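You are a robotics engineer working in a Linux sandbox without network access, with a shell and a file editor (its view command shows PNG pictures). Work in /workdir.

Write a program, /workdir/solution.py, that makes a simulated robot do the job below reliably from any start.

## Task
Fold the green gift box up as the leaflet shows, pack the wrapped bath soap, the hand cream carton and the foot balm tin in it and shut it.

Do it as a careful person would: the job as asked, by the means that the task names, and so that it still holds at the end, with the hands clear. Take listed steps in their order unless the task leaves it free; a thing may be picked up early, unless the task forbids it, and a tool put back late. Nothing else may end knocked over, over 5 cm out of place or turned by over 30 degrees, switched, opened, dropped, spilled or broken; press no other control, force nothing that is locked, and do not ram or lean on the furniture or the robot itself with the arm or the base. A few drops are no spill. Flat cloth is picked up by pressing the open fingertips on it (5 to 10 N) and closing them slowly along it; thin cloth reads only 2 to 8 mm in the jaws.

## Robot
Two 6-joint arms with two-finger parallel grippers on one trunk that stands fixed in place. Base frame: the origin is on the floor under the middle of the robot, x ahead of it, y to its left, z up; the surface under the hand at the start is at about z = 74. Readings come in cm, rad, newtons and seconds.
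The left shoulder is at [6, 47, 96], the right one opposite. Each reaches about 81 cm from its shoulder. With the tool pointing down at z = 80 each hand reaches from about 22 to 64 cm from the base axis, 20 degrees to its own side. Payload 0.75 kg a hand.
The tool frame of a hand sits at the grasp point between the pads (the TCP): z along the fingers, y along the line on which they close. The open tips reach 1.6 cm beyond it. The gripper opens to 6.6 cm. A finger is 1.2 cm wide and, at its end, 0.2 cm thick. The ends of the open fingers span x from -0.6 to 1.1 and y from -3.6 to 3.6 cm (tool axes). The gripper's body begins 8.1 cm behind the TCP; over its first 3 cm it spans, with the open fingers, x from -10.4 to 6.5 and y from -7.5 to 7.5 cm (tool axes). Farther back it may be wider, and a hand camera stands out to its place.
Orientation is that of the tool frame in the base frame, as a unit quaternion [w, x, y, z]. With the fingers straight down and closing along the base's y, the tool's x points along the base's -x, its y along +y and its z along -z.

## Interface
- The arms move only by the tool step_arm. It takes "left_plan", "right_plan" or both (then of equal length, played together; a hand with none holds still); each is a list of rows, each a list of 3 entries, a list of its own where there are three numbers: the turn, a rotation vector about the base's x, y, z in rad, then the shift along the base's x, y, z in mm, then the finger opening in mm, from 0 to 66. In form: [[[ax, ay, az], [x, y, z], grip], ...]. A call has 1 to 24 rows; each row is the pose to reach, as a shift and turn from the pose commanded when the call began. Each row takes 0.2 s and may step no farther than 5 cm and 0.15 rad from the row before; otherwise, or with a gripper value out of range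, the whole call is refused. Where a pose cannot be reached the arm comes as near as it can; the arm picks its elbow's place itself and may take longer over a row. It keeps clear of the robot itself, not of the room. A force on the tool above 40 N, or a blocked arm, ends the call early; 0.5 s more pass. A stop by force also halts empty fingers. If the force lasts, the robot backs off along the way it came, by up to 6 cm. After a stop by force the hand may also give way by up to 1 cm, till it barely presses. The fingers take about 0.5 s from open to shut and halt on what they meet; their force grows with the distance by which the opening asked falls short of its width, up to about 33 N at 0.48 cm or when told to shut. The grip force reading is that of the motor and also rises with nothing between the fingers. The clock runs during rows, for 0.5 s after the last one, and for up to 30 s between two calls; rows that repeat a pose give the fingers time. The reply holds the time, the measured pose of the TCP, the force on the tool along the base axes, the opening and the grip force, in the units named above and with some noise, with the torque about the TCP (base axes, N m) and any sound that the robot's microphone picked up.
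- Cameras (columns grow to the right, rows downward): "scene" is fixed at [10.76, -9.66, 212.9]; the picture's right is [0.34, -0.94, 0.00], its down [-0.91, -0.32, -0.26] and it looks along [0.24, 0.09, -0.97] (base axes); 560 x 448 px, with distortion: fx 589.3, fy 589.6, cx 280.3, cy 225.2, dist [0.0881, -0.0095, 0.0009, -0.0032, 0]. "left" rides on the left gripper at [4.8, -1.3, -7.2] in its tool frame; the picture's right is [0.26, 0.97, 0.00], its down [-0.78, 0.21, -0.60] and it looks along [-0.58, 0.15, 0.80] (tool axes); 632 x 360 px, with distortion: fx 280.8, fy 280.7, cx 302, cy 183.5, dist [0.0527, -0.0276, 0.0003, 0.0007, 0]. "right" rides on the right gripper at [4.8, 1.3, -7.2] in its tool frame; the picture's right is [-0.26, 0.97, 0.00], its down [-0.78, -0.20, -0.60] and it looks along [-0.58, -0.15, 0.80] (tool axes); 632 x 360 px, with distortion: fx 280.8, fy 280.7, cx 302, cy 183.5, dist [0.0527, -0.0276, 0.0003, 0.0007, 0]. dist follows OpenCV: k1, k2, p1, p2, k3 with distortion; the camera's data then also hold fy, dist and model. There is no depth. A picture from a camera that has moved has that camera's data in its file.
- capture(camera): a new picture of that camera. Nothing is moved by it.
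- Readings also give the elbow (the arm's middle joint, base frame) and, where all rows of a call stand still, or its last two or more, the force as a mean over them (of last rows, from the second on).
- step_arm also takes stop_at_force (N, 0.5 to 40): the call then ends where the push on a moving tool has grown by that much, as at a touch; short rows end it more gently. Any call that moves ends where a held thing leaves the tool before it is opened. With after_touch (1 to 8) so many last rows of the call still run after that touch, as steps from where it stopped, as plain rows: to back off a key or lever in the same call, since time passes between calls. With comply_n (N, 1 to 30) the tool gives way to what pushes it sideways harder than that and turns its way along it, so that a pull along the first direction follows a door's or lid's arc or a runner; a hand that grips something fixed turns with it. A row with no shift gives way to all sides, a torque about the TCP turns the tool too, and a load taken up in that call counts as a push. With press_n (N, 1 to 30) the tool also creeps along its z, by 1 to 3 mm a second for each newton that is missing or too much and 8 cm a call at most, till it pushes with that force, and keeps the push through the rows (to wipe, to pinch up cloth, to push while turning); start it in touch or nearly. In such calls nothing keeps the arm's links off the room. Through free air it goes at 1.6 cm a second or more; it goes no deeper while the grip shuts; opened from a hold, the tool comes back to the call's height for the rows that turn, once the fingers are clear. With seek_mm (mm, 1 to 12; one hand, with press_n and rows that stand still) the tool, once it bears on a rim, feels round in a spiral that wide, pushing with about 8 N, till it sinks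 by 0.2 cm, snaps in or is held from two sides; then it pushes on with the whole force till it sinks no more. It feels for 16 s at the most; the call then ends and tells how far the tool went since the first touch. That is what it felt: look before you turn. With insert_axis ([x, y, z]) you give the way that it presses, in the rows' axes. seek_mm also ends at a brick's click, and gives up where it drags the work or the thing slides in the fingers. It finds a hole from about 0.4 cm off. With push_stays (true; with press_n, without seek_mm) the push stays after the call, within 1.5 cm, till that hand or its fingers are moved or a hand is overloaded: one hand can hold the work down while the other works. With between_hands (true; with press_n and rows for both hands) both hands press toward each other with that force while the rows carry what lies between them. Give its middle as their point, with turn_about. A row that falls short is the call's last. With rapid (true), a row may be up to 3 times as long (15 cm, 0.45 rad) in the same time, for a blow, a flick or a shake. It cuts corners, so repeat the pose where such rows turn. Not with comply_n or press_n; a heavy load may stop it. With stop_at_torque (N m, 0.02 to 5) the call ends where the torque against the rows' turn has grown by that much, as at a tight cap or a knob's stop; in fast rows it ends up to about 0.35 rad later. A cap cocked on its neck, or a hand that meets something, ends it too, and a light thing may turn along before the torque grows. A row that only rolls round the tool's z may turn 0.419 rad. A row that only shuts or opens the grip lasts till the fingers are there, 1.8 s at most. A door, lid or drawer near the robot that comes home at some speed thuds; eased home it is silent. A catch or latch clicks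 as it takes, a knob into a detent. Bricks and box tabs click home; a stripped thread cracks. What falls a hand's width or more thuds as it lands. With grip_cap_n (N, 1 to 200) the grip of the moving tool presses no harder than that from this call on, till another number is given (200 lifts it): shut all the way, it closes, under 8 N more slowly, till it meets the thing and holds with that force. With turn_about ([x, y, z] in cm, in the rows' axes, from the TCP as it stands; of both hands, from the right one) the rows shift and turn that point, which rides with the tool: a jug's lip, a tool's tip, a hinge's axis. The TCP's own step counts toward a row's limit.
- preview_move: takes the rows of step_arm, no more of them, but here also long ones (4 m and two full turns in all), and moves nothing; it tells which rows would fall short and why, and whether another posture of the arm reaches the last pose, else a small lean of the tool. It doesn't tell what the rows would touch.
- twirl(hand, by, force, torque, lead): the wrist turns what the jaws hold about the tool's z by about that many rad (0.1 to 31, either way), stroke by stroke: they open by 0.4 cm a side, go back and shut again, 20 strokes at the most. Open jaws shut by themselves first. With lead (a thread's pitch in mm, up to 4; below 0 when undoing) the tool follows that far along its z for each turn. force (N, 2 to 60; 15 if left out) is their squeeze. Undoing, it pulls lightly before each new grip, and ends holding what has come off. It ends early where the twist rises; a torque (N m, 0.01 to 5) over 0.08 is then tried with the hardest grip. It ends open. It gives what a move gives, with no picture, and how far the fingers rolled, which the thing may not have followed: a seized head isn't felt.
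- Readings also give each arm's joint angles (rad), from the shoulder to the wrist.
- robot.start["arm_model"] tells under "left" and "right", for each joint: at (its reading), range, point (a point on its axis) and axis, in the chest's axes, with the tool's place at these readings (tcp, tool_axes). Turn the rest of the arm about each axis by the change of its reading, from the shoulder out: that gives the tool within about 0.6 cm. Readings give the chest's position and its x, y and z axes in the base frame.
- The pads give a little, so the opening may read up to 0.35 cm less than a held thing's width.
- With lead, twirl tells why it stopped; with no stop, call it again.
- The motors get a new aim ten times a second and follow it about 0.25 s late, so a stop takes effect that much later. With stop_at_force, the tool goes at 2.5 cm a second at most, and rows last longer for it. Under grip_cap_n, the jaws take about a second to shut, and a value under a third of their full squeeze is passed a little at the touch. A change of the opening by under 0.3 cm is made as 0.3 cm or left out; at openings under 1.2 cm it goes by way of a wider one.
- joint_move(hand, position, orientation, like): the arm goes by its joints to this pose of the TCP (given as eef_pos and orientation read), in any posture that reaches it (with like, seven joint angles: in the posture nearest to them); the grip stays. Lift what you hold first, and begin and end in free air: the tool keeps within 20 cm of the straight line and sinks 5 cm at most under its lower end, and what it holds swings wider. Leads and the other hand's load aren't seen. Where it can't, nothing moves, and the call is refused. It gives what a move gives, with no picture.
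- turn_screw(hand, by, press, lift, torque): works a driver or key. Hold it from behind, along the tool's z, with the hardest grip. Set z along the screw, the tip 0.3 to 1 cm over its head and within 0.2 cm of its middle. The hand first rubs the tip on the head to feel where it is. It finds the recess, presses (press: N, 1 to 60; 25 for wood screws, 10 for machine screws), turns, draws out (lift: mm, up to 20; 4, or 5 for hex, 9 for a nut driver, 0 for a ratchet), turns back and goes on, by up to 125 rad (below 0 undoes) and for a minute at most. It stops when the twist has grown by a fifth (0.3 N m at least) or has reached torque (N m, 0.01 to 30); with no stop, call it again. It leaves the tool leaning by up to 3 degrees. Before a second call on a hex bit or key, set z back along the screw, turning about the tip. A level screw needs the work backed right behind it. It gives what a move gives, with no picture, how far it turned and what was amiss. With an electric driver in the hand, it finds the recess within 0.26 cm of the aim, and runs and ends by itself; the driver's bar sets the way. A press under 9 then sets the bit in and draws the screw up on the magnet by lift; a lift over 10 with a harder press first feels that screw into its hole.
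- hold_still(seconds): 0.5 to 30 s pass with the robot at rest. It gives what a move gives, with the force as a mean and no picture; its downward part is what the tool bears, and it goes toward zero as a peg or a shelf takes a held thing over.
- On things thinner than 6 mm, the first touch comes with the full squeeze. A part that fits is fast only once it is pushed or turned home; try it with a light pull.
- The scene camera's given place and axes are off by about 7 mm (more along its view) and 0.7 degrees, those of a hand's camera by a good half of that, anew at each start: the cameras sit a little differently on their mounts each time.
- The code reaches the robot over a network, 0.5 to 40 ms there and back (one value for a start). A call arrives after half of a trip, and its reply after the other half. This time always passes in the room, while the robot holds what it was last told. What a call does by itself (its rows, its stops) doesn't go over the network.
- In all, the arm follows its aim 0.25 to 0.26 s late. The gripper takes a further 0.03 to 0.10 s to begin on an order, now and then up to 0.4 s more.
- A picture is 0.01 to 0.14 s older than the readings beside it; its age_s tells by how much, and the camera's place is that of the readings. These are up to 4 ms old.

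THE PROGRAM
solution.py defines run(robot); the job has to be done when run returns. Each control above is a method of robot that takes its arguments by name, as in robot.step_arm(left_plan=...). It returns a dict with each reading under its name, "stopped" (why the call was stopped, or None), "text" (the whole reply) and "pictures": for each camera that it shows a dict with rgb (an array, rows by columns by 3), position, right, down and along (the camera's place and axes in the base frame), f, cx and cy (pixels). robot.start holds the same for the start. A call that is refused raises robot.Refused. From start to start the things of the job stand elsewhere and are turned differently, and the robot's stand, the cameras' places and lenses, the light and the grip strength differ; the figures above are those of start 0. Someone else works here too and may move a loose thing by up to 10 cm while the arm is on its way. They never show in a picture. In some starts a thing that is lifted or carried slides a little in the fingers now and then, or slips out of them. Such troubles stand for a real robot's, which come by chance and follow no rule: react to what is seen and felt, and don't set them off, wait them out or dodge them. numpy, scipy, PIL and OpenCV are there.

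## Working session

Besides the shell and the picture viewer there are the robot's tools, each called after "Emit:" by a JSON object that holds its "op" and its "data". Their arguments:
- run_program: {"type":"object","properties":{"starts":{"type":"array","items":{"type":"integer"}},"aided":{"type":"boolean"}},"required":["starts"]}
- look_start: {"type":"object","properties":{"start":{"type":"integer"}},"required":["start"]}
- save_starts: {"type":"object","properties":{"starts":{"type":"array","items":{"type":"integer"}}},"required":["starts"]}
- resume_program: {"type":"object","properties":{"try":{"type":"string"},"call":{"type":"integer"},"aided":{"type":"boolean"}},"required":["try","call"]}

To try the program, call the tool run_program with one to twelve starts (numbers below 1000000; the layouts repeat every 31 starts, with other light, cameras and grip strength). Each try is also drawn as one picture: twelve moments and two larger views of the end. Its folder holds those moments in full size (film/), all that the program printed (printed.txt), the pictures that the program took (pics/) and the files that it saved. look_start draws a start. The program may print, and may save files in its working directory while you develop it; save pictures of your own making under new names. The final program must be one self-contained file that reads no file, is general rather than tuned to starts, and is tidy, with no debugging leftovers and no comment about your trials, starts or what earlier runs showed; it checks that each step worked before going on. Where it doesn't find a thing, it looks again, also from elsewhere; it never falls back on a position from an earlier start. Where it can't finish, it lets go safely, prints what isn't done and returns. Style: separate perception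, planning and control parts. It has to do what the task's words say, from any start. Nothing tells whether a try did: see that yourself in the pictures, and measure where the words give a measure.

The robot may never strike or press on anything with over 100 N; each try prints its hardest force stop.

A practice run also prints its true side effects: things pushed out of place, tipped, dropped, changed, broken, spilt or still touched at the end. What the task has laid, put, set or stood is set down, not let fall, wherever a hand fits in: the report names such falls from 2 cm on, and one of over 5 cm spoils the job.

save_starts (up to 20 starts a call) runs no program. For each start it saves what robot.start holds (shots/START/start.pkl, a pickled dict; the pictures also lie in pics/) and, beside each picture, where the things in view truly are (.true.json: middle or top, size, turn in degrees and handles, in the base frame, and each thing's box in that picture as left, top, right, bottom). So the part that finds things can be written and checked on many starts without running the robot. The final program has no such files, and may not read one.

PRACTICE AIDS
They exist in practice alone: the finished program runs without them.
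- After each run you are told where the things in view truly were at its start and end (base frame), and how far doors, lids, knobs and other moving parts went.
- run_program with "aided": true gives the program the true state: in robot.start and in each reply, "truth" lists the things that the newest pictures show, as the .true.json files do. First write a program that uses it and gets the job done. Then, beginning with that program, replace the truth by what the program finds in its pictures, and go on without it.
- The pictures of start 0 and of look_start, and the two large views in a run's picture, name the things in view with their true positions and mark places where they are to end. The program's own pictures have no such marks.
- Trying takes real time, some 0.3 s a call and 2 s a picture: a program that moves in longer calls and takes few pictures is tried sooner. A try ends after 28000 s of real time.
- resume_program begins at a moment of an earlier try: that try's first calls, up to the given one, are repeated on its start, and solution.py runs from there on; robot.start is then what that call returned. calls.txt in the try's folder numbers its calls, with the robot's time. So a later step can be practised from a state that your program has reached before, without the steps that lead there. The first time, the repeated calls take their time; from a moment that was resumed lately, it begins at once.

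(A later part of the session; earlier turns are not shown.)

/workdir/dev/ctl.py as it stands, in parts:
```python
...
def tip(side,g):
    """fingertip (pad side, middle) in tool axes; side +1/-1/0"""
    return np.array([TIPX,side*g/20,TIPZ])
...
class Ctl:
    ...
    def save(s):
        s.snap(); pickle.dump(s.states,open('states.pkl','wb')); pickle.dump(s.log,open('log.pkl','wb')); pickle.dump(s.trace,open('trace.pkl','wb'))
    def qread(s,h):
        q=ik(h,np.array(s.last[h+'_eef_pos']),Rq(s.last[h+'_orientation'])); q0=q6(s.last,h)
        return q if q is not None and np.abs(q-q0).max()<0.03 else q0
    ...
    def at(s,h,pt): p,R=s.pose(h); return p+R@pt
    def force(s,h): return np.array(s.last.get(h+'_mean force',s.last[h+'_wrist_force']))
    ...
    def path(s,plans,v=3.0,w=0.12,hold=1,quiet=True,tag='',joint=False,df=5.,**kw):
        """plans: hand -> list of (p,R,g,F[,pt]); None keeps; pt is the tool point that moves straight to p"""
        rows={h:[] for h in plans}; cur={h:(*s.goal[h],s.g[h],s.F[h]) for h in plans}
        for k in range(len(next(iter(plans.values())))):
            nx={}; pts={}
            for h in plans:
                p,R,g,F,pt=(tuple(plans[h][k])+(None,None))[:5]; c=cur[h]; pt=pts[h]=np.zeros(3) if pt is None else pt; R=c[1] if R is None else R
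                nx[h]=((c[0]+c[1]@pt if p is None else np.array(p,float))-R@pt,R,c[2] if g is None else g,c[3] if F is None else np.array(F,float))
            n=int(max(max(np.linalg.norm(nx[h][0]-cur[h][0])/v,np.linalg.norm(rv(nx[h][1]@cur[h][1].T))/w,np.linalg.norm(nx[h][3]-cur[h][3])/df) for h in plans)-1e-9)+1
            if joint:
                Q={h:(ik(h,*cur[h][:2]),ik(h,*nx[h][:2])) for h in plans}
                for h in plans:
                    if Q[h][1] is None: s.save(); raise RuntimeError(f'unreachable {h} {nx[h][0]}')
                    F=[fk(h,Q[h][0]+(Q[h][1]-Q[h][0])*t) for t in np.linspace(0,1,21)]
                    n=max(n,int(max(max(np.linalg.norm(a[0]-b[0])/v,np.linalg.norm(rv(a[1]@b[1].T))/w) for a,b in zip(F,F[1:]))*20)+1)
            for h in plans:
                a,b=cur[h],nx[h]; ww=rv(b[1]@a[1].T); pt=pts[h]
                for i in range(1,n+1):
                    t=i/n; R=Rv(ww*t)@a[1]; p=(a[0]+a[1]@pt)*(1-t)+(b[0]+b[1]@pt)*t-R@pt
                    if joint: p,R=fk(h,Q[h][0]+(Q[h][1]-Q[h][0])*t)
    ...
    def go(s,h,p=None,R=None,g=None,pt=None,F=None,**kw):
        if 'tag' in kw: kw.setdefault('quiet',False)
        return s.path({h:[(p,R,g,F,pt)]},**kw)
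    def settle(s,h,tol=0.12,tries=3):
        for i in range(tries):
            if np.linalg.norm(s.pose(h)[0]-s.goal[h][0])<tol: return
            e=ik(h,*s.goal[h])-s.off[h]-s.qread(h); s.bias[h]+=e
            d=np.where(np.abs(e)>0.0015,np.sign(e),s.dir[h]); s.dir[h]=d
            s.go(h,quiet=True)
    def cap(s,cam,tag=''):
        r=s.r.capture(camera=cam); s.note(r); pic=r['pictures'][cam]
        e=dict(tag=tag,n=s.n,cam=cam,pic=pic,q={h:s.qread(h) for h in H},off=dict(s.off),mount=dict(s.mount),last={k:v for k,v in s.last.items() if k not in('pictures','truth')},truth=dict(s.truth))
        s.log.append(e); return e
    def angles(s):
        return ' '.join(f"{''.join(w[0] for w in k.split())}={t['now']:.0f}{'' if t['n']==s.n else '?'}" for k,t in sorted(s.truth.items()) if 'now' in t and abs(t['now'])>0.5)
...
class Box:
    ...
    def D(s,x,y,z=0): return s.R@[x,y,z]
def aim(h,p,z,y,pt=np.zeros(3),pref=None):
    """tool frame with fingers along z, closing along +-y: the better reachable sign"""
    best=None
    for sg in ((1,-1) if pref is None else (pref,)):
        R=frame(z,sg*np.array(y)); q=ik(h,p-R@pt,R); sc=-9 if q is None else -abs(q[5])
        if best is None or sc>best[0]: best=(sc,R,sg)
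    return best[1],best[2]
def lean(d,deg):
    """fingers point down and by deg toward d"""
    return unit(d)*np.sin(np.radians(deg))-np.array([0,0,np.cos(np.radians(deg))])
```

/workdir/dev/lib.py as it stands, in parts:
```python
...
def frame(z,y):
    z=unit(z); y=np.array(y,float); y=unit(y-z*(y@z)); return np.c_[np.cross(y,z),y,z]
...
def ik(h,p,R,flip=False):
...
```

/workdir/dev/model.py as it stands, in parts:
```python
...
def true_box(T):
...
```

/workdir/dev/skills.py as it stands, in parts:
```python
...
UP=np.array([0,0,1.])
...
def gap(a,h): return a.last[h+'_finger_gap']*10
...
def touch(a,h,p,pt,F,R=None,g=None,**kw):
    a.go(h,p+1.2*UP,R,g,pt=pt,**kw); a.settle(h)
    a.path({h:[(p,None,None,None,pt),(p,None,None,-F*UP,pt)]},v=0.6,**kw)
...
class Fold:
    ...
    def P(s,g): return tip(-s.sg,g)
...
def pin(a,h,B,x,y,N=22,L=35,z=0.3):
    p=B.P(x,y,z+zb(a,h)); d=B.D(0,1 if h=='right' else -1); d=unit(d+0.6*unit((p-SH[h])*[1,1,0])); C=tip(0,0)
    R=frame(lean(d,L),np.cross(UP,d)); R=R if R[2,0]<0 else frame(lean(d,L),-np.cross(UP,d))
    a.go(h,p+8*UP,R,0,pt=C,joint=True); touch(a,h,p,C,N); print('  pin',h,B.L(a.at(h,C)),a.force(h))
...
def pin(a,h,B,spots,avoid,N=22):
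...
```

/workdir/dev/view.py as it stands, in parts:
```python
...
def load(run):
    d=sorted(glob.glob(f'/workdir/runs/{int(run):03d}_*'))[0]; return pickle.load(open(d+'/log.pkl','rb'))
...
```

```bash
cd /workdir; cat dev/model.py; cat dev/skills.py; cat dev/vis.py; cat dev/view.py; cat solution.py
```

```text
from lib import *
TABLE=74.; MID=0.14
def _sym(pts): return pts+[(-x,y) for x,y in pts[::-1]]
def _mir(pts): return [(-x,y) for x,y in pts[::-1]]
_side=[(9.65,-8.32),(14.95,-8.32),(14.95,8.32),(9.65,8.32)]
_ear=[(10,8.32),(14.75,8.32),(14.75,12.4),(13.75,14.2),(10,14.2)]
_earf=[(x,-y) for x,y in _ear[::-1]]
_wing=[(9.15,14.5),(10,14.8),(11,15.3),(12,16.6),(13,18.3),(13.55,19.5),(13.55,28.1),(9.15,29.7)]
# name: parent, point on the crease, outward direction, outline (anticlockwise)
PANELS={
 'floor':(None,(0,0),(0,0),_sym([(9.65,-8.65),(9.65,8.65)])),
 'right side':('floor',(9.65,0),(1,0),_side),'left side':('floor',(-9.65,0),(-1,0),_mir(_side)),
 'right back ear':('right side',(12.3,8.32),(0,1),_ear),'left back ear':('left side',(-12.3,8.32),(0,1),_mir(_ear)),
 'right front ear':('right side',(12.3,-8.32),(0,-1),_earf),'left front ear':('left side',(-12.3,-8.32),(0,-1),_mir(_earf)),
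 'front wall':('floor',(0,-8.65),(0,-1),_sym([(9.65,-13.96),(9.65,-8.65)])),
 'wall top':('front wall',(0,-13.96),(0,-1),_sym([(9.2,-14.63),(9.2,-13.96)])),
 'inner wall':('wall top',(0,-14.63),(0,-1),_sym([(8.75,-19.65),(9.15,-14.63)])),
 'back wall':('floor',(0,8.65),(0,1),_sym([(9.65,8.65),(9.65,13.96)])),
 'lid':('back wall',(0,13.96),(0,1),_sym([(9.15,13.96),(9.15,30.28)])),
 'right lid wing':('lid',(9.15,23.5),(1,0),_wing),'left lid wing':('lid',(-9.15,23.5),(-1,0),_mir(_wing)),
 'lid flap':('lid',(0,30.28),(0,1),_sym([(8.6,30.28),(7.35,34.87)]))}
class Box:
    def __init__(s,c,a,ang=None):
        s.c=np.r_[c[:2],TABLE]; s.a=a; s.R=Rz(a); s.ang={k:0. for k in PANELS}; s.ang.update(ang or {})
    def P(s,x,y,z=0): return s.c+s.R@[x,y,z]
    def D(s,x,y,z=0): return s.R@[x,y,z]
    def L(s,p): return s.R.T@(p-s.c)
    def frames(s):
        F={}
        for k,(par,o,u,_) in PANELS.items():
            if par is None: F[k]=(s.R,s.P(0,0,MID)); continue
            R0,t0=F[par]; R=Rv(np.array([u[1],-u[0],0.])*np.radians(s.ang[k])); o=np.r_[o,0.]
            F[k]=(R0@R,t0+R0@(o-R@o))
        return F
    def on(s,k,x,y,z=0): R,t=s.frames()[k]; return t+R@[x,y,z]
def true_box(T):
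    b=T['green gift box']; n=b.get('n'); ang={k:T[k]['now'] for k in PANELS if k in T and 'now' in T[k]}
    B=Box((0,0),0,ang); A=[(0,0)]; C=[b['centre'][:2]]
    for k in ang:
        if T[k].get('n')!=n or 'wing' in k: continue
        o=np.array(PANELS[k][3]); m=(o.min(0)+o.max(0))/2
        par=PANELS[k][0]
        if par!='floor' and (par not in T or T[par].get('n')!=n): continue
        A.append(B.on(k,*m)[:2]); C.append(T[k]['centre'][:2])
    A=np.array(A);C=np.array(C); a=np.radians(b['yaw'])
    if len(A)>3:
        a2=np.angle(((C-C.mean(0))@[1,1j]*np.conj((A-A.mean(0))@[1,1j])).sum()); a=a+np.clip(a2-a,-0.009,0.009)
    return Box(np.array(b['centre'][:2]),a,ang)
from ctl import *
from model import *
UP=np.array([0,0,1.])
def look(a,tag='',cam='scene'):
    a.cap(cam,tag); B=true_box(a.truth); print(f'  #{a.n} {tag}:',a.angles(),'| box',B.c[:2],round(np.degrees(B.a),1),a.truth['green gift box']['centre'][2],a.truth['green gift box']['tilt']); return B
def gap(a,h): return a.last[h+'_finger_gap']*10
def rise(a,h,z=86,g=None):
    p=a.goal[h][0]
    if p[2]<z: a.go(h,np.r_[p[:2],z],g=g,quiet=True,hold=0)
def park(a,h):
    rise(a,h,88); s=1 if h=='left' else -1
    a.go(h,[33,s*42,100],rot('z',0)@DOWN,66,joint=True,quiet=True,v=4.5,hold=0)
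def touch(a,h,p,pt,F,R=None,g=None,**kw):
    a.go(h,p+1.2*UP,R,g,pt=pt,**kw); a.settle(h)
    a.path({h:[(p,None,None,None,pt),(p,None,None,-F*UP,pt)]},v=0.6,**kw)
def drag(a,h,B,B2,at=(0,0),press=8):
    p=B.P(*at,0.3); d=unit((p-SH[h])*[1,1,0]); far=max(np.linalg.norm((b.P(*at)-SH[h])[:2]) for b in(B,B2)); L=np.clip((far-52)*2.2,0,40)
    R,_=aim(h,p,lean(d,L),np.cross(UP,d)); t=tip(0,0)
    a.go(h,p+8*UP,R,66,pt=t,joint=True); touch(a,h,p,t,press)
    p0=a.at(h,t); T=B2.R@B.R.T; want=B2.P(*B.L(p0)); m=(want-p0)*[1,1,0]
    a.go(h,want,T@R,pt=t,F=-press*UP+unit(m)*press*0.5,v=1.2,w=0.04,tag='drag')
    a.go(h,a.at(h,t)+UP*1.5,pt=t,F=[0,0,0],v=1,hold=0); rise(a,h)
class Fold:
    def __init__(s,a,h,B,name,along,r,dbg=True):
        s.a,s.h,s.name,s.r,s.along,s.dbg=a,h,name,r,along,dbg; s.set(B)
        _,s.sg=aim(h,s.O+3*s.u,-UP,s.u)
    def set(s,B):
        _,o,u,_=PANELS[s.name]; s.B=B; s.O=B.P(*o)+B.D(abs(u[1]),abs(u[0]))*s.along; s.u=B.D(*u); s.th=np.radians(B.ang[s.name])
    def R(s,l): return frame(lean(s.u,l),s.sg*s.u)
    def P(s,g): return tip(-s.sg,g)
    def st(s,tag):
        if not s.dbg: return
        a,h=s.a,s.h; g=gap(a,h); p,R=a.pose(h); gf=a.last[h+'_grasp_force']; F=a.force(h); a.cap(h,tag); b=true_box(a.truth); Ob=b.P(*PANELS[s.name][1])
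        print('   ',a.n,tag,a.truth[s.name]['now'],*[np.array([(p+R@tip(k,g)-Ob)@s.u,(p+R@tip(k,g))[2]-74]) for k in(-s.sg,s.sg)],round(g),gf,F.round(),b.c[:2],round(np.degrees(b.a),1))
    def look(s): s.set(look(s.a,s.name,s.h))
    def come(s): s.a.go(s.h,s.O-0.7*s.u+9*UP,s.R(0),66,pt=s.P(66),joint=True)
    def lift(s,tilt=42,dmax=2.6,press=16,cap=10):
        a,h,u,r,th,P=s.a,s.h,s.u,s.r,s.th,s.P; l0=-2.5 if th<0.1 else 3.
        d=min(6.6-r*np.cos(th)-0.55,dmax if th>0.15 else 1.0)
        touch(a,h,s.O-d*u+0.3*UP,P(66),press,R=s.R(l0),g=66,grip_cap_n=200 if th<0.1 else cap)
        if th<0.1: a.mem.setdefault('zb',{})[h]=a.at(h,tip(s.sg,66))[2]-74
        g=(d+r*np.cos(th))*10
        a.go(h,g=g-3,hold=2); s.st('shut'); g=gap(a,h); q=a.at(h,P(g)); hh=r*np.sin(th)-(d+r*np.cos(th))*np.sin(np.radians(l0))*(l0>0)
        d=np.clip(g/10-r*np.cos(th)-0.1,0.2,3.5); rows=[(q,None,g-15,None,P(g-2))]*3
        for l in np.linspace(l0,tilt,15):
            k=min((hh+d*np.sin(np.radians(l)))/r,0.85); g=min(g,(d*np.cos(np.radians(l))+r*np.sqrt(1-k*k))*10)
            rows.append((q,s.R(l),max(g-15,0),-press*UP-2*u,P(g-3)))
        a.path({h:rows},hold=2,grip_cap_n=cap); s.st('tilt'); g=gap(a,h); q=a.at(h,P(g))
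        a.path({h:[(q,s.R(10),None,-8*UP,P(g+4)),(q+0.7*UP,None,None,[0,0,0],P(g+4)),(None,None,66)]},hold=0,df=8,w=0.1,v=2); s.look()
    def grip(s,tilt=43,press=10,wait=2):
        a,h,u,r,th,P=s.a,s.h,s.u,s.r,s.th,s.P; d=0.5
        touch(a,h,s.O-d*u+0.3*UP,P(66),press,R=s.R(2),g=66,grip_cap_n=30); q=a.at(h,P(66))
        g0=(d+r*np.cos(th))*10+5
        a.path({h:[(q,None,x,None,P(x+3)) for x in np.r_[np.arange(60,g0,-6.),np.arange(g0,0,-4.),0]]},hold=2); s.st('shut')
        q=a.at(h,P(gap(a,h)))
        a.go(h,q,s.R(tilt),pt=P(3),F=-press*UP,w=0.08,hold=1)
        if wait: a.last=a.r.hold_still(seconds=wait); a.note(a.last)
        s.st('tilt'); q=a.at(h,P(3))
        a.path({h:[(q,s.R(0),None,-3*UP,P(3)),(q+0.8*UP,None,None,[0,0,0],P(3)),(None,None,40)]},hold=0); s.look()
    def over(s,end=160,wait=2,depth=1.3):
        a,h,u,r,th=s.a,s.h,s.u,s.r,s.th; k=r-depth; zb=a.mem['zb'][h]; C=tip(0,0); Q=lambda g:tip(s.sg,g)
        E=lambda t,n=0:s.O+(k*np.cos(t)+n*np.sin(t))*u+(k*np.sin(t)-n*np.cos(t)+0.14+zb)*UP
        top=E(np.pi/2); x=r*np.cos(th)*0.5
        a.go(h,top+x*u,s.R(0),45,pt=C); a.settle(h)
        a.path({h:[(top+x*u,None,20,None,C),(top,None,0,None,C),(top,None,0,-3*UP,C)]},hold=3,grip_cap_n=200); s.st('shut')
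        F=lambda t:(-UP-0.25*u)*np.interp(np.degrees(t),[90,135,165],[6,15,22])*s.r/4.4*0+(-UP-0.25*u)*np.interp(np.degrees(t),[90,135,165],[6,14,19])
        e=np.radians(min(end,136))
        a.path({h:[(E(t),s.R(min(np.degrees(t)-88,47)),0,F(t),C) for t in np.linspace(1.62,e,12)]},hold=1); s.st('arc')
        ang=lambda:180-np.degrees(np.arcsin(np.clip((a.at(h,Q(gap(a,h)))[2]-74-zb-0.26)/k,0,1)))
        if end>137:
            a.go(h,None,None,12,pt=Q(3),hold=1); q=a.at(h,Q(12)); o=(q-E(e,0.14))*[1,1,0]; s.st('loose')
            a.path({h:[(E(t,0.14)+o,None,12,F(t),Q(12)) for t in np.linspace(e,np.radians(end),6)]},hold=1)
            for i in range(4):
                print('   est',ang(),a.force(h))
                if ang()>end-2 or np.linalg.norm(a.force(h))>32: break
                a.go(h,F=a.F[h]+(-UP-0.25*u)*min((end-ang())*0.5,5),hold=1)
        if wait: a.last=a.r.hold_still(seconds=wait); a.note(a.last)
        s.st('end'); g=12 if end>137 else 0; o=(a.at(h,C)-E(np.radians(end)))*[1,1,0]*0
        a.path({h:[(E(t),s.R(min(np.degrees(t)-90,47)),g,F(t)*(t-1.57)/(np.radians(end)-1.57),C) for t in np.linspace(np.radians(end),1.57,10)]+[(None,None,40)]},hold=1); s.look()

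def zb(a,h): return a.mem['zb'].get(h,0.)
def carry(a,h,B,c,yaw=0,name='left side',along=4):
    B2=Box(c,np.radians(yaw)); sx=1 if 'right' in name else -1; C=tip(0,0); l=min(B.ang[name],90)-90
    p=B.on(name,sx*(9.65+3.8),along)+zb(a,h)*UP; u=B.D(sx,0); R,_=aim(h,p,lean(u,l),u)
    a.go(h,p+5*UP,R,30,pt=C,joint=True); a.go(h,p,pt=C,v=1.5); a.settle(h); a.go(h,g=0,hold=2,grip_cap_n=200)
    p=B2.P(*B.L(a.at(h,C))); R=B2.R@B.R.T@a.pose(h)[1]
    a.go(h,p+0.3*UP,R,pt=C,v=1.5,w=0.06); a.go(h,p,pt=C); a.settle(h); a.go(h,g=30); rise(a,h,86); return look(a,'carried',h)
def pin(a,h,B,x,y,N=22,L=35,z=0.3):
    p=B.P(x,y,z+zb(a,h)); d=B.D(0,1 if h=='right' else -1); d=unit(d+0.6*unit((p-SH[h])*[1,1,0])); C=tip(0,0)
    R=frame(lean(d,L),np.cross(UP,d)); R=R if R[2,0]<0 else frame(lean(d,L),-np.cross(UP,d))
    a.go(h,p+8*UP,R,0,pt=C,joint=True); touch(a,h,p,C,N); print('  pin',h,B.L(a.at(h,C)),a.force(h))
def unpin(a,h):
    C=tip(0,0); a.go(h,F=[0,0,0],hold=0); a.go(h,a.at(h,C)+9*UP,pt=C,hold=0)
def ear(a,h,B,name,end=162,k=3.9,depth=1.7,wait=0):
    sx=1 if 'right' in name else -1; sy=1 if 'back' in name else -1; C=tip(0,0)
    z=5.1+0.14-depth+zb(a,h); O=B.P(sx*9.65,sy*8.32,z); th=np.radians(B.ang[name])
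    D=lambda t:B.D(-sx*np.sin(t),sy*np.cos(t)); Nn=lambda t:B.D(sx*np.cos(t),sy*np.sin(t)); e=np.radians(end); best=None
    for L in (0,5,10,15):
      for sg in (1,-1):
        R=lambda t,sg=sg,L=L:frame(lean((O-SH[h])*[1,1,0],L),sg*Nn(t))
        ts=np.linspace(th,e,12); m=min(margin(h,O+k*D(t)-R(t)@C,R(t)) for t in ts)
        if m>0.03 and np.abs(np.diff([ik(h,O+k*D(t)-R(t)@C,R(t))[5] for t in ts])).max()<1:
            sc=min(m,0.3)+0.1*min(-R(t)[0,0] for t in ts)
            if best is None or sc>best[0]: best=(sc,R,L)
      if best: break
    R=best[1]; p=B.on(name,sx*(9.65+5.1-depth/2),sy*(8.32+k)); p[2]=O[2]
    def st(tag): a.cap(h,tag); b=true_box(a.truth); print('   ',a.n,tag,a.angles(),b.L(a.at(h,C)),gap(a,h),a.force(h).round(),b.c[:2],round(np.degrees(b.a),1))
    a.go(h,p+4*UP,R(th),30,pt=C,joint=True); a.go(h,p,pt=C,v=1.5); a.settle(h)
    a.go(h,O+k*D(th),None,0,pt=C,hold=2,grip_cap_n=200)
    a.path({h:[(O+k*D(t),R(t),0,None,C) for t in np.arange(th,e,0.11)]+[(O+k*D(e),R(e),0,None,C)]},hold=2)
    if wait: a.last=a.r.hold_still(seconds=wait); a.note(a.last)
    st('end')
    a.path({h:[(O+k*D(t),R(t),0,None,C) for t in np.linspace(e,1.57,12)]+[(None,None,25),(O+k*D(1.57)+4*UP,None,25,None,C)]})
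    return look(a,name,h)
def balls(h,p,R,g):
    y=g/20; m=-1 if h=='left' else 1
    S=[(-0.2,k,-8.5,2.4) for k in(-5.8,-2,2,5.8)]+[(-8.7,0,-11.6,3.5),(-4.5,0,-12,2),(4.9,1.3*m,-8.2,1.7),(-0.6,0,-12,3.6),(-0.6,0,-16,3.6),(0,0,-20.5,3.4)]
    for k in(-1,1): S+=[(-0.2,k*(y+1.6),-5,2.8),(0,k*(y+0.9),-1.9,1.7),(0.3,k*(y+0.3),0.6,0.9)]
    S=np.array(S); P=p+S[:,:3]@R.T; _,_,e,w=fk(h,ik(h,p,R),True)
    return np.vstack([np.c_[P,S[:,3]]]+[np.r_[w+(e-w)*t,3.2] for t in(0.15,0.3,0.45)])
def apart(A,B): return (np.linalg.norm(A[:,None,:3]-B[None,:,:3],axis=2)-A[:,None,3]-B[None,:,3]).min()
def reach(a,h,p,R,pt=np.zeros(3)):
    q=ik(h,p-R@pt,R)
    if q is None: return -1
    q=q-a.off[h]+SAG; return min((q-LO).min(),(HI-q).min()-0.015,q[2]-OFF-0.15)
def pin(a,h,B,spots,avoid,N=22):
    C=tip(0,0); best=None; o='left' if h=='right' else 'right'; A=np.vstack([balls(o,*x) for x in avoid])
    for x,y in spots:
      p=B.P(x,y,0.3+zb(a,h))
      for az in(-20,0,20):
        d=rot('z',az)@B.D(0,1 if h=='right' else -1)
        for L in(20,30):
          for roll in range(0,360,45):
            R=frame(lean(d,L),np.cross(UP,d))@rot('z',roll)
            if reach(a,h,p,R,C)<0.08 or reach(a,h,p+8*UP,R,C)<0.05: continue
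            S=balls(h,p-R@C,R,0); far=np.linalg.norm(S[:,:3]-p,axis=1)>4; l=np.array([B.L(x) for x in S[far,:3]]); r=S[far,3]
            walls=np.where((np.abs(l[:,1])<10.5+r)&(np.abs(l[:,0])>3.5-r),5.6,0.5)
            if (l[:,2]-r*0.75-walls).min()<0 or (S[:,0]-S[:,3])[S[:,2]<90].min()<18: continue
            sc=min(apart(S,A),4)-0.1*abs(x)-0.002*abs(az)-0.1*abs(ik(h,p-R@C,R)[5])
            if best is None or sc>best[0]: best=(sc,p,R,(x,y,az,L,roll,round(apart(S,A),1)))
    _,p,R,info=best
    a.go(h,p+8*UP,R,0,pt=C,joint=True); touch(a,h,p,C,N); print('  pin',h,info,B.L(a.at(h,C)),a.force(h))
from lib import *
from scipy.optimize import least_squares
from scipy.ndimage import map_coordinates, gaussian_filter
MOUNT={'left':(np.array([4.83,-1.28,-7.2]),np.array([[0.2563,-0.7757,-0.5768],[0.9666,0.2057,0.1528],[0.0002,-0.5967,0.8025]]))}
MOUNT['right']=(MOUNT['left'][0]*[1,-1,1],MOUNT['left'][1]*np.outer([1,-1,1],[-1,1,1]))
def mkcam(pic,p,C):
    d={k:pic[k] for k in('f','fy','cx','cy','dist','rgb')}; d.update(position=p,right=C[:,0],down=C[:,1],along=C[:,2]); return d
def finger_pts(gap):
    A0=np.array([-0.14,-0.05,1.61]);A1=np.array([-1.38,0.29,-1.9]);B0=np.array([0.81,0.23,1.61]);B1=np.array([1.44,1.45,-1.4]);T=np.array([0.81,-0.04,1.61])
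    cen=(A0+A1+B0+B1)/4; P=[];D=[];O=[]; o=np.array([0,gap/2,0])
    for sg in(1,-1):
        S=np.array([1,sg,1])
        for a,b,ts in [(A0,A1,np.linspace(0.06,0.95,10)),(B0,B1,np.linspace(0.06,0.8,10)),(A0,T,np.linspace(0.25,0.75,4))]:
            for t in ts: P.append((a+(b-a)*t+o)*S); D.append((b-a)*S); O.append((cen+o)*S)
    return np.array(P),np.array(D),np.array(O)
def calib_mount(h,pics,gap=6.6):
    t0,C0=MOUNT[h]; x=np.zeros(6); P,D,O=finger_pts(gap); SIG=np.r_[[0.35]*3,[0.004]*3]
    G=[gaussian_filter(p['rgb'].astype(float).max(2),0.8) for p in pics]
    cam=lambda x:mkcam(pics[0],t0+x[:3],Rv(x[3:])@C0)
    for rng in [28,20,10,5,3,3]:
        c=cam(x); u=proj(c,P); t=proj(c,P+0.01*D)-u; n=np.c_[t[:,1],-t[:,0]]; n/=np.linalg.norm(n,axis=1)[:,None]; n*=np.sign(((u-proj(c,O))*n).sum(1))[:,None]
        k=np.arange(-rng,rng+0.01,0.5); Q=u[:,None]+k[None,:,None]*n[:,None]; M=[]
        for g in G:
            v=map_coordinates(g,[Q[...,1],Q[...,0]],order=1,mode='nearest'); gr=v[:,2:]-v[:,:-2]; j=(gr/(v[:,1:-1]+20)).argmax(1)
            ww=np.clip(gr,0,None)**2*(np.abs(np.arange(gr.shape[1])[None]-j[:,None]-0.5)<4)
            M.append((u+((ww*k[1:-1]).sum(1)/(ww.sum(1)+1e-9))[:,None]*n,gr[np.arange(len(j)),j]>5))
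        r=least_squares(lambda x:np.concatenate([((proj(cam(x),P)-q)*n).sum(1)*w/0.5 for q,w in M]+[x/SIG]),x,loss='soft_l1',f_scale=2,x_scale=SIG); x=r.x
    return t0+x[:3],Rv(x[3:])@C0,np.median(np.abs(r.fun))*0.5
half=[(0,-19.65),(3.4,-19.65),None,(3.9,-19.9),(6.8,-19.9),None,(7.3,-19.65),(8.75,-19.65),(9.15,-14.6),None,(10,-14.2),(13.75,-14.2),(14.75,-12.4),(14.75,-8.6),None,(14.95,-8.3),(14.95,8.3),None,(14.75,8.6),(14.75,12.4),(13.75,14.2),(11.5,14.2),None,(12,16.6),(13,18.3),(13.55,19.5),(13.55,28.1),(9.4,29.6),None,(8.6,30.6),(7.35,34.87),(0,34.87)]
def _outline():
    P=[];N=[]
    for a,b in zip(half,half[1:]):
        if not(a and b): continue
        a=np.array(a);b=np.array(b);L=np.linalg.norm(b-a); d=(b-a)/L
        for t in np.arange(0.35,L-0.3,0.5):
            for s in(1,-1): P.append(np.r_[(a+d*t)*[s,1],0.13]); N.append([d[1]*s,-d[0],0])
    return np.array(P),np.array(N)
OP,ON=_outline()
def green(rgb):
    f=cv2.GaussianBlur(rgb.astype(np.float32),(0,0),0.7); return (f[...,1]-f[...,0])/(f[...,1]+f[...,0]+10)
def fit_tool(pic,p,R,mount,c,a,sig=(0.6,0.06),sel=None):
    """true tool pose from the flat outline"""
    G=green(pic['rgb']); P,N=(OP,ON) if sel is None else (OP[sel(OP)],ON[sel(OP)])
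    P0=P@Rz(a).T+[c[0],c[1],74]; Nw=N@Rz(a).T; h,w=G.shape; S=np.r_[[sig[0]]*3,[sig[1]]*3]
    def cam(x): Rt=Rv(x[3:])@R; return mkcam(pic,p+x[:3]+Rt@mount[0],Rt@mount[1])
    x=np.zeros(6)
    for rng in [30,20,10,5,3,3]:
        cc=cam(x); Pw=P0+np.outer(np.sign(((P0-cc['position'])*Nw).sum(1)),[0,0,0.13])
        u=proj(cc,Pw); t=proj(cc,Pw+0.01*np.cross([0,0,1],Nw))-u; n=np.c_[t[:,1],-t[:,0]]; n/=np.linalg.norm(n,axis=1)[:,None]; n*=np.sign(((proj(cc,Pw+0.01*Nw)-u)*n).sum(1))[:,None]
        d=Pw-cc['position']; ok=(u[:,0]>3)&(u[:,0]<w-4)&(u[:,1]>3)&(u[:,1]<h-4)&(d@cc['along']/np.linalg.norm(d,axis=1)>0.55)
        k=np.arange(-rng-3,rng+3.01,0.5); Q=u[:,None]+k[None,:,None]*n[:,None]
        g=map_coordinates(G,[Q[...,1],Q[...,0]],order=1,mode='nearest')
        sc=np.minimum(g[:,:-12],-g[:,12:]); gr=g[:,5:-7]-g[:,7:-5]; j=(gr*(sc>0.07)).argmax(1); I=np.arange(len(u)); ok&=sc[I,j]>0.07
        ww=np.clip(gr,0,None)**2*(np.abs(np.arange(gr.shape[1])[None]-j[:,None])<4)
        q=u+((ww*k[6:-6]).sum(1)/(ww.sum(1)+1e-9))[:,None]*n
        if ok.sum()<10: return None
        fs=max(rng/5,0.7)
        def res(x):
            e=((proj(cam(x),Pw[ok])-q[ok])*n[ok]).sum(1)/fs; return np.r_[np.sign(e)*np.sqrt(np.log1p(e*e))*0.5,x/S]
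        r=least_squares(res,x,x_scale=S); x=r.x
    sd=np.sqrt(np.diag(np.linalg.inv(r.jac.T@r.jac)))
    return dict(x=x,sd=sd,n=ok.sum(),e=np.median(np.abs(((proj(cam(x),Pw[ok])-q[ok])*n[ok]).sum(1))),cam=cam(x),pts=Pw[ok])
def truth_box(T):
    """least-squares pose of the flat blank from all part places"""
    ref={'green gift box':(0,0),'left side':(-12.31,0),'right side':(12.31,0),'front wall':(0,-11.31),'back wall':(0,11.31),'lid':(0,22.13),'inner wall':(0,-17.25),'wall top':(0,-14.3),'left front ear':(-12.3,-11.26),'right front ear':(12.3,-11.26),'left back ear':(-12.3,11.26),'right back ear':(12.3,11.26)}
    K=[k for k in ref if k in T]; A=np.array([ref[k] for k in K]); B=np.array([T[k]['centre'][:2] for k in K])
    z=((B-B.mean(0))@[1,1j]*np.conj((A-A.mean(0))@[1,1j])).sum(); a=np.angle(z)
    return np.r_[B.mean(0)-Rz(a)[:2,:2]@A.mean(0),74.],a
import sys,pickle,cv2,numpy as np,glob
def load(run):
    d=sorted(glob.glob(f'/workdir/runs/{int(run):03d}_*'))[0]; return pickle.load(open(d+'/log.pkl','rb'))
def montage(ims,cols,scale=1,out='/workdir/tmp/v.png'):
    h=max(i.shape[0] for i in ims); w=max(i.shape[1] for i in ims)
    ims=[cv2.copyMakeBorder(i,0,h-i.shape[0],0,w-i.shape[1],cv2.BORDER_CONSTANT) for i in ims]
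    while len(ims)%cols: ims.append(np.zeros_like(ims[0]))
    m=np.vstack([np.hstack(ims[i:i+cols]) for i in range(0,len(ims),cols)])
    if scale!=1: m=cv2.resize(m,None,fx=scale,fy=scale,interpolation=cv2.INTER_AREA if scale<1 else cv2.INTER_CUBIC)
    cv2.imwrite(out,m)
def bright(im,g=0.7): return (255*(im/255.)**g).astype(np.uint8)
if __name__=='__main__':
    L=load(sys.argv[1]); sel=eval(sys.argv[2]) if len(sys.argv)>2 else None
    cols=int(sys.argv[3]) if len(sys.argv)>3 else 3; sc=float(sys.argv[4]) if len(sys.argv)>4 else 1
    ims=[]
    for i,e in enumerate(L):
        if sel is not None and i not in sel: continue
        im=e['pic']['rgb'][:,:,::-1]
        if e['cam']!='scene': im=im[::-1,::-1]
        im=bright(im.copy()); cv2.putText(im,f"{i} #{e['n']} {e['cam']} {e['tag']}",(4,18),0,0.6,(0,255,255),2); ims.append(im)
    montage(ims,cols,sc)
import sys; sys.path.insert(0,'/workdir/dev')
from skills import *
def run(robot):
  a=Ctl(robot,('032',231)); h='right'
  try:
    B=true_box(a.truth); u=B.D(0,1); X=-2
    _,sg=aim(h,B.P(X,-10,3),lean(u,30),u); R=lambda l:frame(lean(u,l),sg*u); Q=lambda g:tip(-sg,g)
    pin(a,'left',B,[(x,2) for x in(0,2,4,-2)],[(B.P(X,-8.8,2.5)-R(5)@Q(g),R(5),g) for g in(10,45)])
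    def st(tag): a.cap(h,tag); b=true_box(a.truth); print('   ',a.n,tag,a.angles(),b.L(a.at(h,Q(gap(a,h)))),gap(a,h),a.force(h).round(),b.c[:2],round(np.degrees(b.a),1))
    p=B.P(X,-20.6,0); a.go(h,p+8*UP,R(40),45,pt=Q(45),joint=True); touch(a,h,p,Q(45),4); st('down'); z=a.at(h,Q(45))[2]-74
    for y,F in [(-19.5,4),(-19.3,9),(-19,14)]:
        a.go(h,B.P(X,y,z),pt=Q(45),F=-3*UP+F*u,v=0.4,df=2); st('push')
    for k in(0.5,1.5,3):
        a.go(h,B.P(X,-19.3+k*k/22,z+k),pt=Q(45),F=8*u+UP*k*0.7,v=0.3); st('rise')
  finally: a.save()
```

View /workdir/start0/pics/000_scene.png

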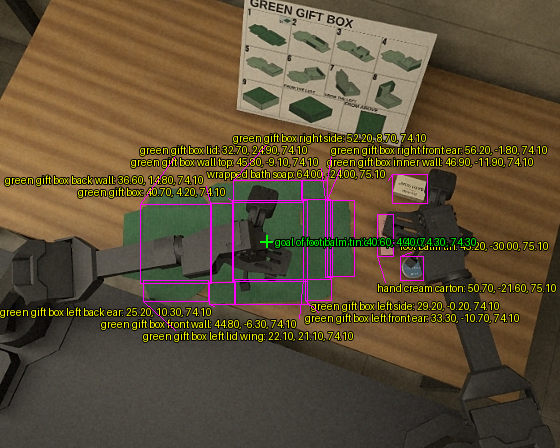

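```bash
cd /workdir; ls runs/034_start26 runs/034_start26/film; cat runs/034_start26/printed.txt; ls tmp | head -80; cat shots/26/pics/*scene*.true.json | head -c 3000
```

```text
runs/034_start26:
calls.txt
film
film.png
log.pkl
pics
printed.txt
solution.py
states.pkl
trace.pkl

runs/034_start26/film:
00_218s.png
01_230s.png
02_242s.png
03_255s.png
04_271s.png
05_286s.png
06_302s.png
07_318s.png
08_339s.png
09_352s.png
10_371s.png
11_384s.png
  pin left (0, 2, 0, 30, 270, np.float64(-0.5)) [-0.11  2.08  0.5 ] [ 1.8  0.  23.9]
#239  r d[ 0.74 -6.03 -0.51] r[-17.7 -10.9  -9.7] F[-2. -0.  1.] g4.5/0.0 ["right hand out of reach, approached as far as the arm can: row 1 (row 1: the arm can't tak"]
#241  r d[0. 0. 0.] r[0. 0. 0.] F[ 1. -0.  3.] g4.46/0.1 ['stopped in row 9 (right hand): the force on the tool passed its limit at 49 N (the reading']
#242  r d[0. 0. 0.] r[0. 0. 0.] F[ 1. -2.  4.] g4.46/0.2 ['stopped in row 6 (right hand): the force on the tool passed its limit at 44 N (the reading']
    243 down lbe=77 lfe=82 ls=83 rbe=84 rfe=69 rs=84 [ -6.13 -22.58   0.43] 44.6 [ 1. -2.  4.] [37.1  6.7] -5.5
    245 push lbe=77 lfe=82 ls=83 rbe=84 rfe=69 rs=84 [ -3.08 -19.78   0.45] 44.6 [-7. -6.  9.] [37.3  7.2] -5.1
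    247 push lbe=76 lfe=82 ls=83 rbe=84 rfe=69 rs=84 [ -3.05 -19.83   0.42] 45.4 [-3. -6.  6.] [37.5  7.7] -4.7
    249 push lbe=76 lfe=82 ls=83 rbe=83 rfe=69 rs=84 [ -3.09 -19.87   0.43] 45.4 [-2. -6.  4.] [37.7  8.6] -5.3
    251 rise fw=1 lbe=76 lfe=82 ls=83 rbe=83 rfe=69 rs=84 [ -2.93 -19.77   1.46] 45.0 [ 4.  3. -3.] [37.7  8.8] -5.4
    253 rise fw=1 lbe=76 lfe=82 ls=83 rbe=83 rfe=69 rs=84 [ -2.86 -19.81   2.56] 45.0 [ 4.  3. -3.] [37.7  8.8] -5.4
    255 rise fw=1 lbe=76 lfe=82 ls=83 rbe=83 rfe=69 rs=84 [ -2.76 -19.66   4.18] 45.0 [ 2.  1. -3.] [37.7  8.8] -5.4
a.py
err.pkl
fing.py
hand.py
k.py
outl.py
scenes0.png
scenes1.png
scenes2.png
v.png
{"time_s": 0.0, "things": [{"name": "green gift box", "centre": [43.5, 16.5, 74.1], "size": [19.3, 17.3, 0.3], "yaw": 0.0, "tilt": 0, "foot_top_z": [74.0, 74.3], "box": [174, 188, 275, 275]}, {"name": "wrapped bath soap", "centre": [48.9, -17.0, 75.1], "size": [7.5, 4.8, 2.2], "yaw": -152.0, "tilt": 0, "foot_top_z": [74.0, 76.2], "box": [369, 205, 405, 247]}, {"name": "green gift box inside", "top": [43.5, 16.7, 74.3], "size": [16.6, 13.6], "yaw": 0.0}, {"name": "hand cream carton", "centre": [35.0, -32.4, 75.1], "size": [10.0, 2.8, 2.2], "yaw": 73.0, "tilt": 0, "foot_top_z": [74.0, 76.2], "box": [429, 285, 487, 323]}, {"name": "foot balm tin", "centre": [38.2, -21.6, 75.1], "size": [5.4, 5.4, 2.2], "yaw": 2.0, "tilt": 0, "foot_top_z": [74.0, 76.2], "box": [390, 264, 419, 293]}, {"name": "green gift box left front ear", "centre": [31.2, 5.3, 74.1], "handles": [[32.2, 3.1, 74.1]], "moves": "turns", "axis": [-1.0, 0.01, 0.0], "pivot": [31.1, 8.3, 74.1], "now": -0.0, "shut_open": [90.0, 0.0], "box": [250, 275, 283, 302]}, {"name": "green gift box left side", "centre": [31.2, 16.6, 74.1], "moves": "turns", "axis": [0.01, 1.0, 0.0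], "pivot": [33.9, 16.6, 74.1], "now": 0.0, "shut_open": [90.0, 0.0], "box": [168, 259, 256, 299]}, {"name": "green gift box front wall", "centre": [43.5, 5.2, 74.1], "moves": "turns", "axis": [-1.0, 0.01, 0.0], "pivot": [43.5, 7.8, 74.1], "now": -0.0, "shut_open": [90.0, 0.0], "box": [256, 190, 299, 279]}, {"name": "green gift box wall top", "centre": [43.4, 2.2, 74.1], "moves": "turns", "axis": [-1.0, 0.01, 0.0], "pivot": [43.4, 2.5, 74.1], "now": -0.0, "shut_open": [90.0, 0.0], "box": [283, 196, 301, 279]}, {"name": "green gift box inner wall", "centre": [43.4, -0.8, 74.1], "handles": [[43.4, -2.6, 74.1]], "moves": "turns", "axis": [-1.0, 0.01, 0.0], "pivot": [43.4, 1.9, 74.1], "now": -0.0, "shut_open": [90.0, 0.0], "box": [285, 197, 324, 282]}, {"name": "green gift box left back ear", "centre": [31.3, 27.9, 74.1], "handles": [[32.4, 30.1, 74.1]], "moves": "turns", "axis": [1.0, -0.01, 0.0], "pivot": [31.2, 24.9, 74.1], "now": 0.0, "shut_open": [90.0, 0.0], "box": [141, 256, 175, 283]}, {"name": "green gift box back wall", "centre": [43.6, 27.8, 74.1], "moves": "turns", "axis": [1.0, -0.01, 0.0], "pivot": [43.6, 25.2, 74.1], "now": -0.0, "shut_open": [90.0, 0.0], "box": [149, 224, 180, 259]}, {"name": "green gift box right front ear", "centre": [55.8, 5.1, 74.1], "handles": [[55.3, 2.9, 74.1]], "moves": "turns", "axis": [-1.0, 0.01, 0.0], "pivot": [55.9, 8.1, 74.1], "now": -0.0, "shut_open": [90.0, 0.0], "box": [274, 170, 303, 194]}, {"name": "green gift box right side", "centre": [55.9, 16.4, 74.1], "moves": "turns", "axis": [-0.01, -1.0, 0.0], "pivot": [53.2, 16.4, 74.1], "now": 0.0, "shut_open": [90.0, 0.0], "box": [203, 156, 278, 190]}, {"name": "green gift box right back ear", "centre": [55.9, 27.7, 74.1], "handles": [[55.5, 29.9, 74.1]], "moves": "turns", "axis":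 [1.0, -0.01, 0.0], "pivot": [56.0, 24.7, 74.1], "now":
```

```bash
cd /workdir; tail -26 runs/034_start26/calls.txt | cut -c1-260 | head -14; cat > tmp/a.py <<'E'
import sys; sys.path.insert(0,'/workdir/dev')
from skills import *
T=pickle.load(open('/workdir/runs/034_start26/trace.pkl','rb'))
for n,h,qc,qr,d,F in T:
    if h=='right' and n<244: print(n,qc,qr)
st=pickle.load(open('/workdir/runs/034_start26/states.pkl','rb'))
s=pickle.loads(st[231]); print(ik('right',*s['goal']['right']),s['goal']['right'][0], s['off'])
E
python3 tmp/a.py
```

```text
230 352.0 s step_arm
231 352.0 s capture
232 355.2 s step_arm
233 356.5 s step_arm
234 357.5 s step_arm
235 358.4 s step_arm
236 360.5 s step_arm
237 364.2 s step_arm
238 365.6 s step_arm
239 367.1 s step_arm
240 368.8 s step_arm
241 371.2 s step_arm
242 372.8 s step_arm
243 372.8 s capture
237 [0.66 0.32 2.3  1.32 0.24 0.16] [0.74 0.19 2.27 0.41 0.21 0.69]
238 [ 0.66  0.52  2.29  1.7   0.21 -0.28] [0.75 0.36 2.3  0.67 0.11 0.4 ]
239 [ 0.56  0.65  2.15  2.73  0.6  -1.4 ] [ 0.73  0.38  2.29  1.67  0.06 -0.64]
240 [ 0.48  0.76  2.02  2.77  1.03 -1.49] [ 0.62  0.37  2.32  2.84  0.5  -1.88]
241 [ 0.56  0.57  2.04  1.24  0.86 -0.4 ] [ 0.56  0.6   2.04  1.24  0.86 -0.4 ]
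242 [ 0.55  0.6   1.98  1.17  0.93 -0.33] [ 0.55  0.62  1.99  1.17  0.93 -0.33]
[ 0.18 -0.26  2.05 -0.    1.35  0.18] [ 33. -42. 100.] {'left': array([ 0.04, -0.02,  0.03, -0.04, -0.05,  0.  ]), 'right': array([ 0.03,  0.  , -0.01, -0.06, -0.02, -0.02])}
```

```bash
cd /workdir; cat > tmp/a.py <<'E'
import sys; sys.path.insert(0,'/workdir/dev')
from skills import *
B=Box((37.1,6.7),np.radians(-5.6)); h='right'; u=B.D(0,1)
for sg in(1,-1):
  R=lambda l:frame(lean(u,l),sg*u); Q=lambda g:tip(-sg,g)
  for y,z,l in [(-20.6,8,40),(-20.6,0,40),(-14,2,40),(-9,3,45),(-9,3,30),(-9,3,15),(-9,3,0)]:
    p=B.P(-2,y,z); print(sg,y,z,l,ik(h,p-R(l)@Q(45),R(l)))
st=pickle.load(open('/workdir/runs/034_start26/states.pkl','rb'))
for n in(236,237,238): s=pickle.loads(st[n]); print(s['goal']['right'],s['cmd']['right'],s['bias']['right'])
E
python3 tmp/a.py
```

```text
1 -20.6 8 40 [ 0.68  0.3   2.15  1.26  0.5  -0.31]
1 -20.6 0 40 [ 0.68  0.53  2.15  1.7   0.48 -0.81]
1 -14 2 40 [ 0.8   0.56  1.95  1.46  0.41 -0.43]
1 -9 3 45 [ 0.85  0.62  1.83  1.55  0.42 -0.44]
1 -9 3 30 [0.92 0.64 1.64 0.61 0.48 0.52]
1 -9 3 15 [0.97 0.74 1.38 0.17 0.8  0.96]
1 -9 3 0 [1.02 0.91 1.04 0.   1.19 1.12]
-1 -20.6 8 40 [0.69 0.28 2.17 1.28 0.49 2.82]
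-1 -20.6 0 40 [0.69 0.52 2.17 1.74 0.48 2.3 ]
-1 -14 2 40 [0.82 0.55 1.97 1.49 0.4  2.69]
-1 -9 3 45 [0.87 0.61 1.85 1.58 0.41 2.68]
-1 -9 3 30 [ 0.93  0.63  1.66  0.61  0.47 -2.61]
-1 -9 3 15 [ 0.99  0.73  1.4   0.17  0.79 -2.17]
-1 -9 3 0 [ 1.03  0.9   1.06  0.    1.18 -2.01]
(array([ 33., -42., 100.]), array([[-1.,  0., -0.],
       [-0.,  1., -0.],
       [ 0., -0., -1.]])) (array([ 33.83, -41.54,  95.77]), array([[-0.87,  0.49,  0.1 ],
       [ 0.49,  0.87,  0.07],
       [-0.05,  0.11, -0.99]])) [ 0.01  0.04  0.15 -0.   -0.28  0.45]
(array([ 33.51, -12.95,  84.67]), array([[-1.  ,  0.07,  0.06],
       [ 0.1 ,  0.76,  0.64],
       [-0.  ,  0.64, -0.77]])) (array([ 33.79, -19.58,  79.11]), array([[-0.75,  0.63,  0.2 ],
       [ 0.64,  0.62,  0.45],
       [ 0.16,  0.46, -0.87]])) [ 0.01  0.04  0.15 -0.   -0.28  0.45]
(array([ 33.51, -12.95,  77.87]), array([[-1.  ,  0.07,  0.06],
       [ 0.1 ,  0.76,  0.64],
       [-0.  ,  0.64, -0.77]])) (array([ 32.37, -21.15,  72.36]), array([[-0.76,  0.64,  0.14],
       [ 0.64,  0.67,  0.38],
       [ 0.14,  0.37, -0.92]])) [ 0.01  0.04  0.15 -0.   -0.28  0.45]
```

```bash
cd /workdir; python3 - <<'E'
s=open('dev/ctl.py').read()
s=s.replace("e=ik(h,*s.goal[h])-s.off[h]-s.qread(h); s.bias[h]+=e","e=ik(h,*s.goal[h])-s.off[h]-s.qread(h); s.bias[h]=np.clip(s.bias[h]+e,-0.025,0.025)")
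s=s.replace("""            if joint:
                Q=""","""            if joint:
                for h in plans: s.bias[h][:]=0
                Q=""")
open('dev/ctl.py','w').write(s)
E
cat > solution.py <<'E'
import sys; sys.path.insert(0,'/workdir/dev')
from skills import *
def run(robot):
  a=Ctl(robot,('032',231)); h='right'
  try:
    B=true_box(a.truth); u=B.D(0,1); X=0
    _,sg=aim(h,B.P(X,-10,3),lean(u,30),u); R=lambda l:frame(lean(u,l),sg*u); Q=lambda g:tip(-sg,g)
    pin(a,'left',B,[(x,3) for x in(0,)],[(B.P(X,-8.8,2.5)-R(5)@Q(g),R(5),g) for g in(10,45)],N=25)
    def st(tag): a.cap(h,tag); b=true_box(a.truth); print('   ',a.n,tag,a.angles(),b.L(a.at(h,Q(gap(a,h)))),gap(a,h),a.force(h).round(),a.force('left').round(),b.c[:2],round(np.degrees(b.a),1))
    for L in (40,20):
      B=true_box(a.truth)
      p=B.P(X,-20.6,0); a.go(h,p+6*UP,R(L),66,pt=Q(66),joint=True); touch(a,h,p,Q(66),4); st('down'); z=a.at(h,Q(66))[2]-74
      for y,F in [(-19.6,3),(-19.5,7)]:
        a.go(h,B.P(X,y,z),pt=Q(66),F=-2*UP+F*u,v=0.4,df=2); st('push')
      for k in(0.3,0.8,1.6):
        a.go(h,B.P(X,-19.5+k*k/22,z+k),pt=Q(66),F=7*u+UP*k*0.7,v=0.2); st('rise')
      a.go(h,B.P(X,-21,3),pt=Q(66),F=[0,0,0])
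  finally: a.save()
E
```

```text
(no output)
```

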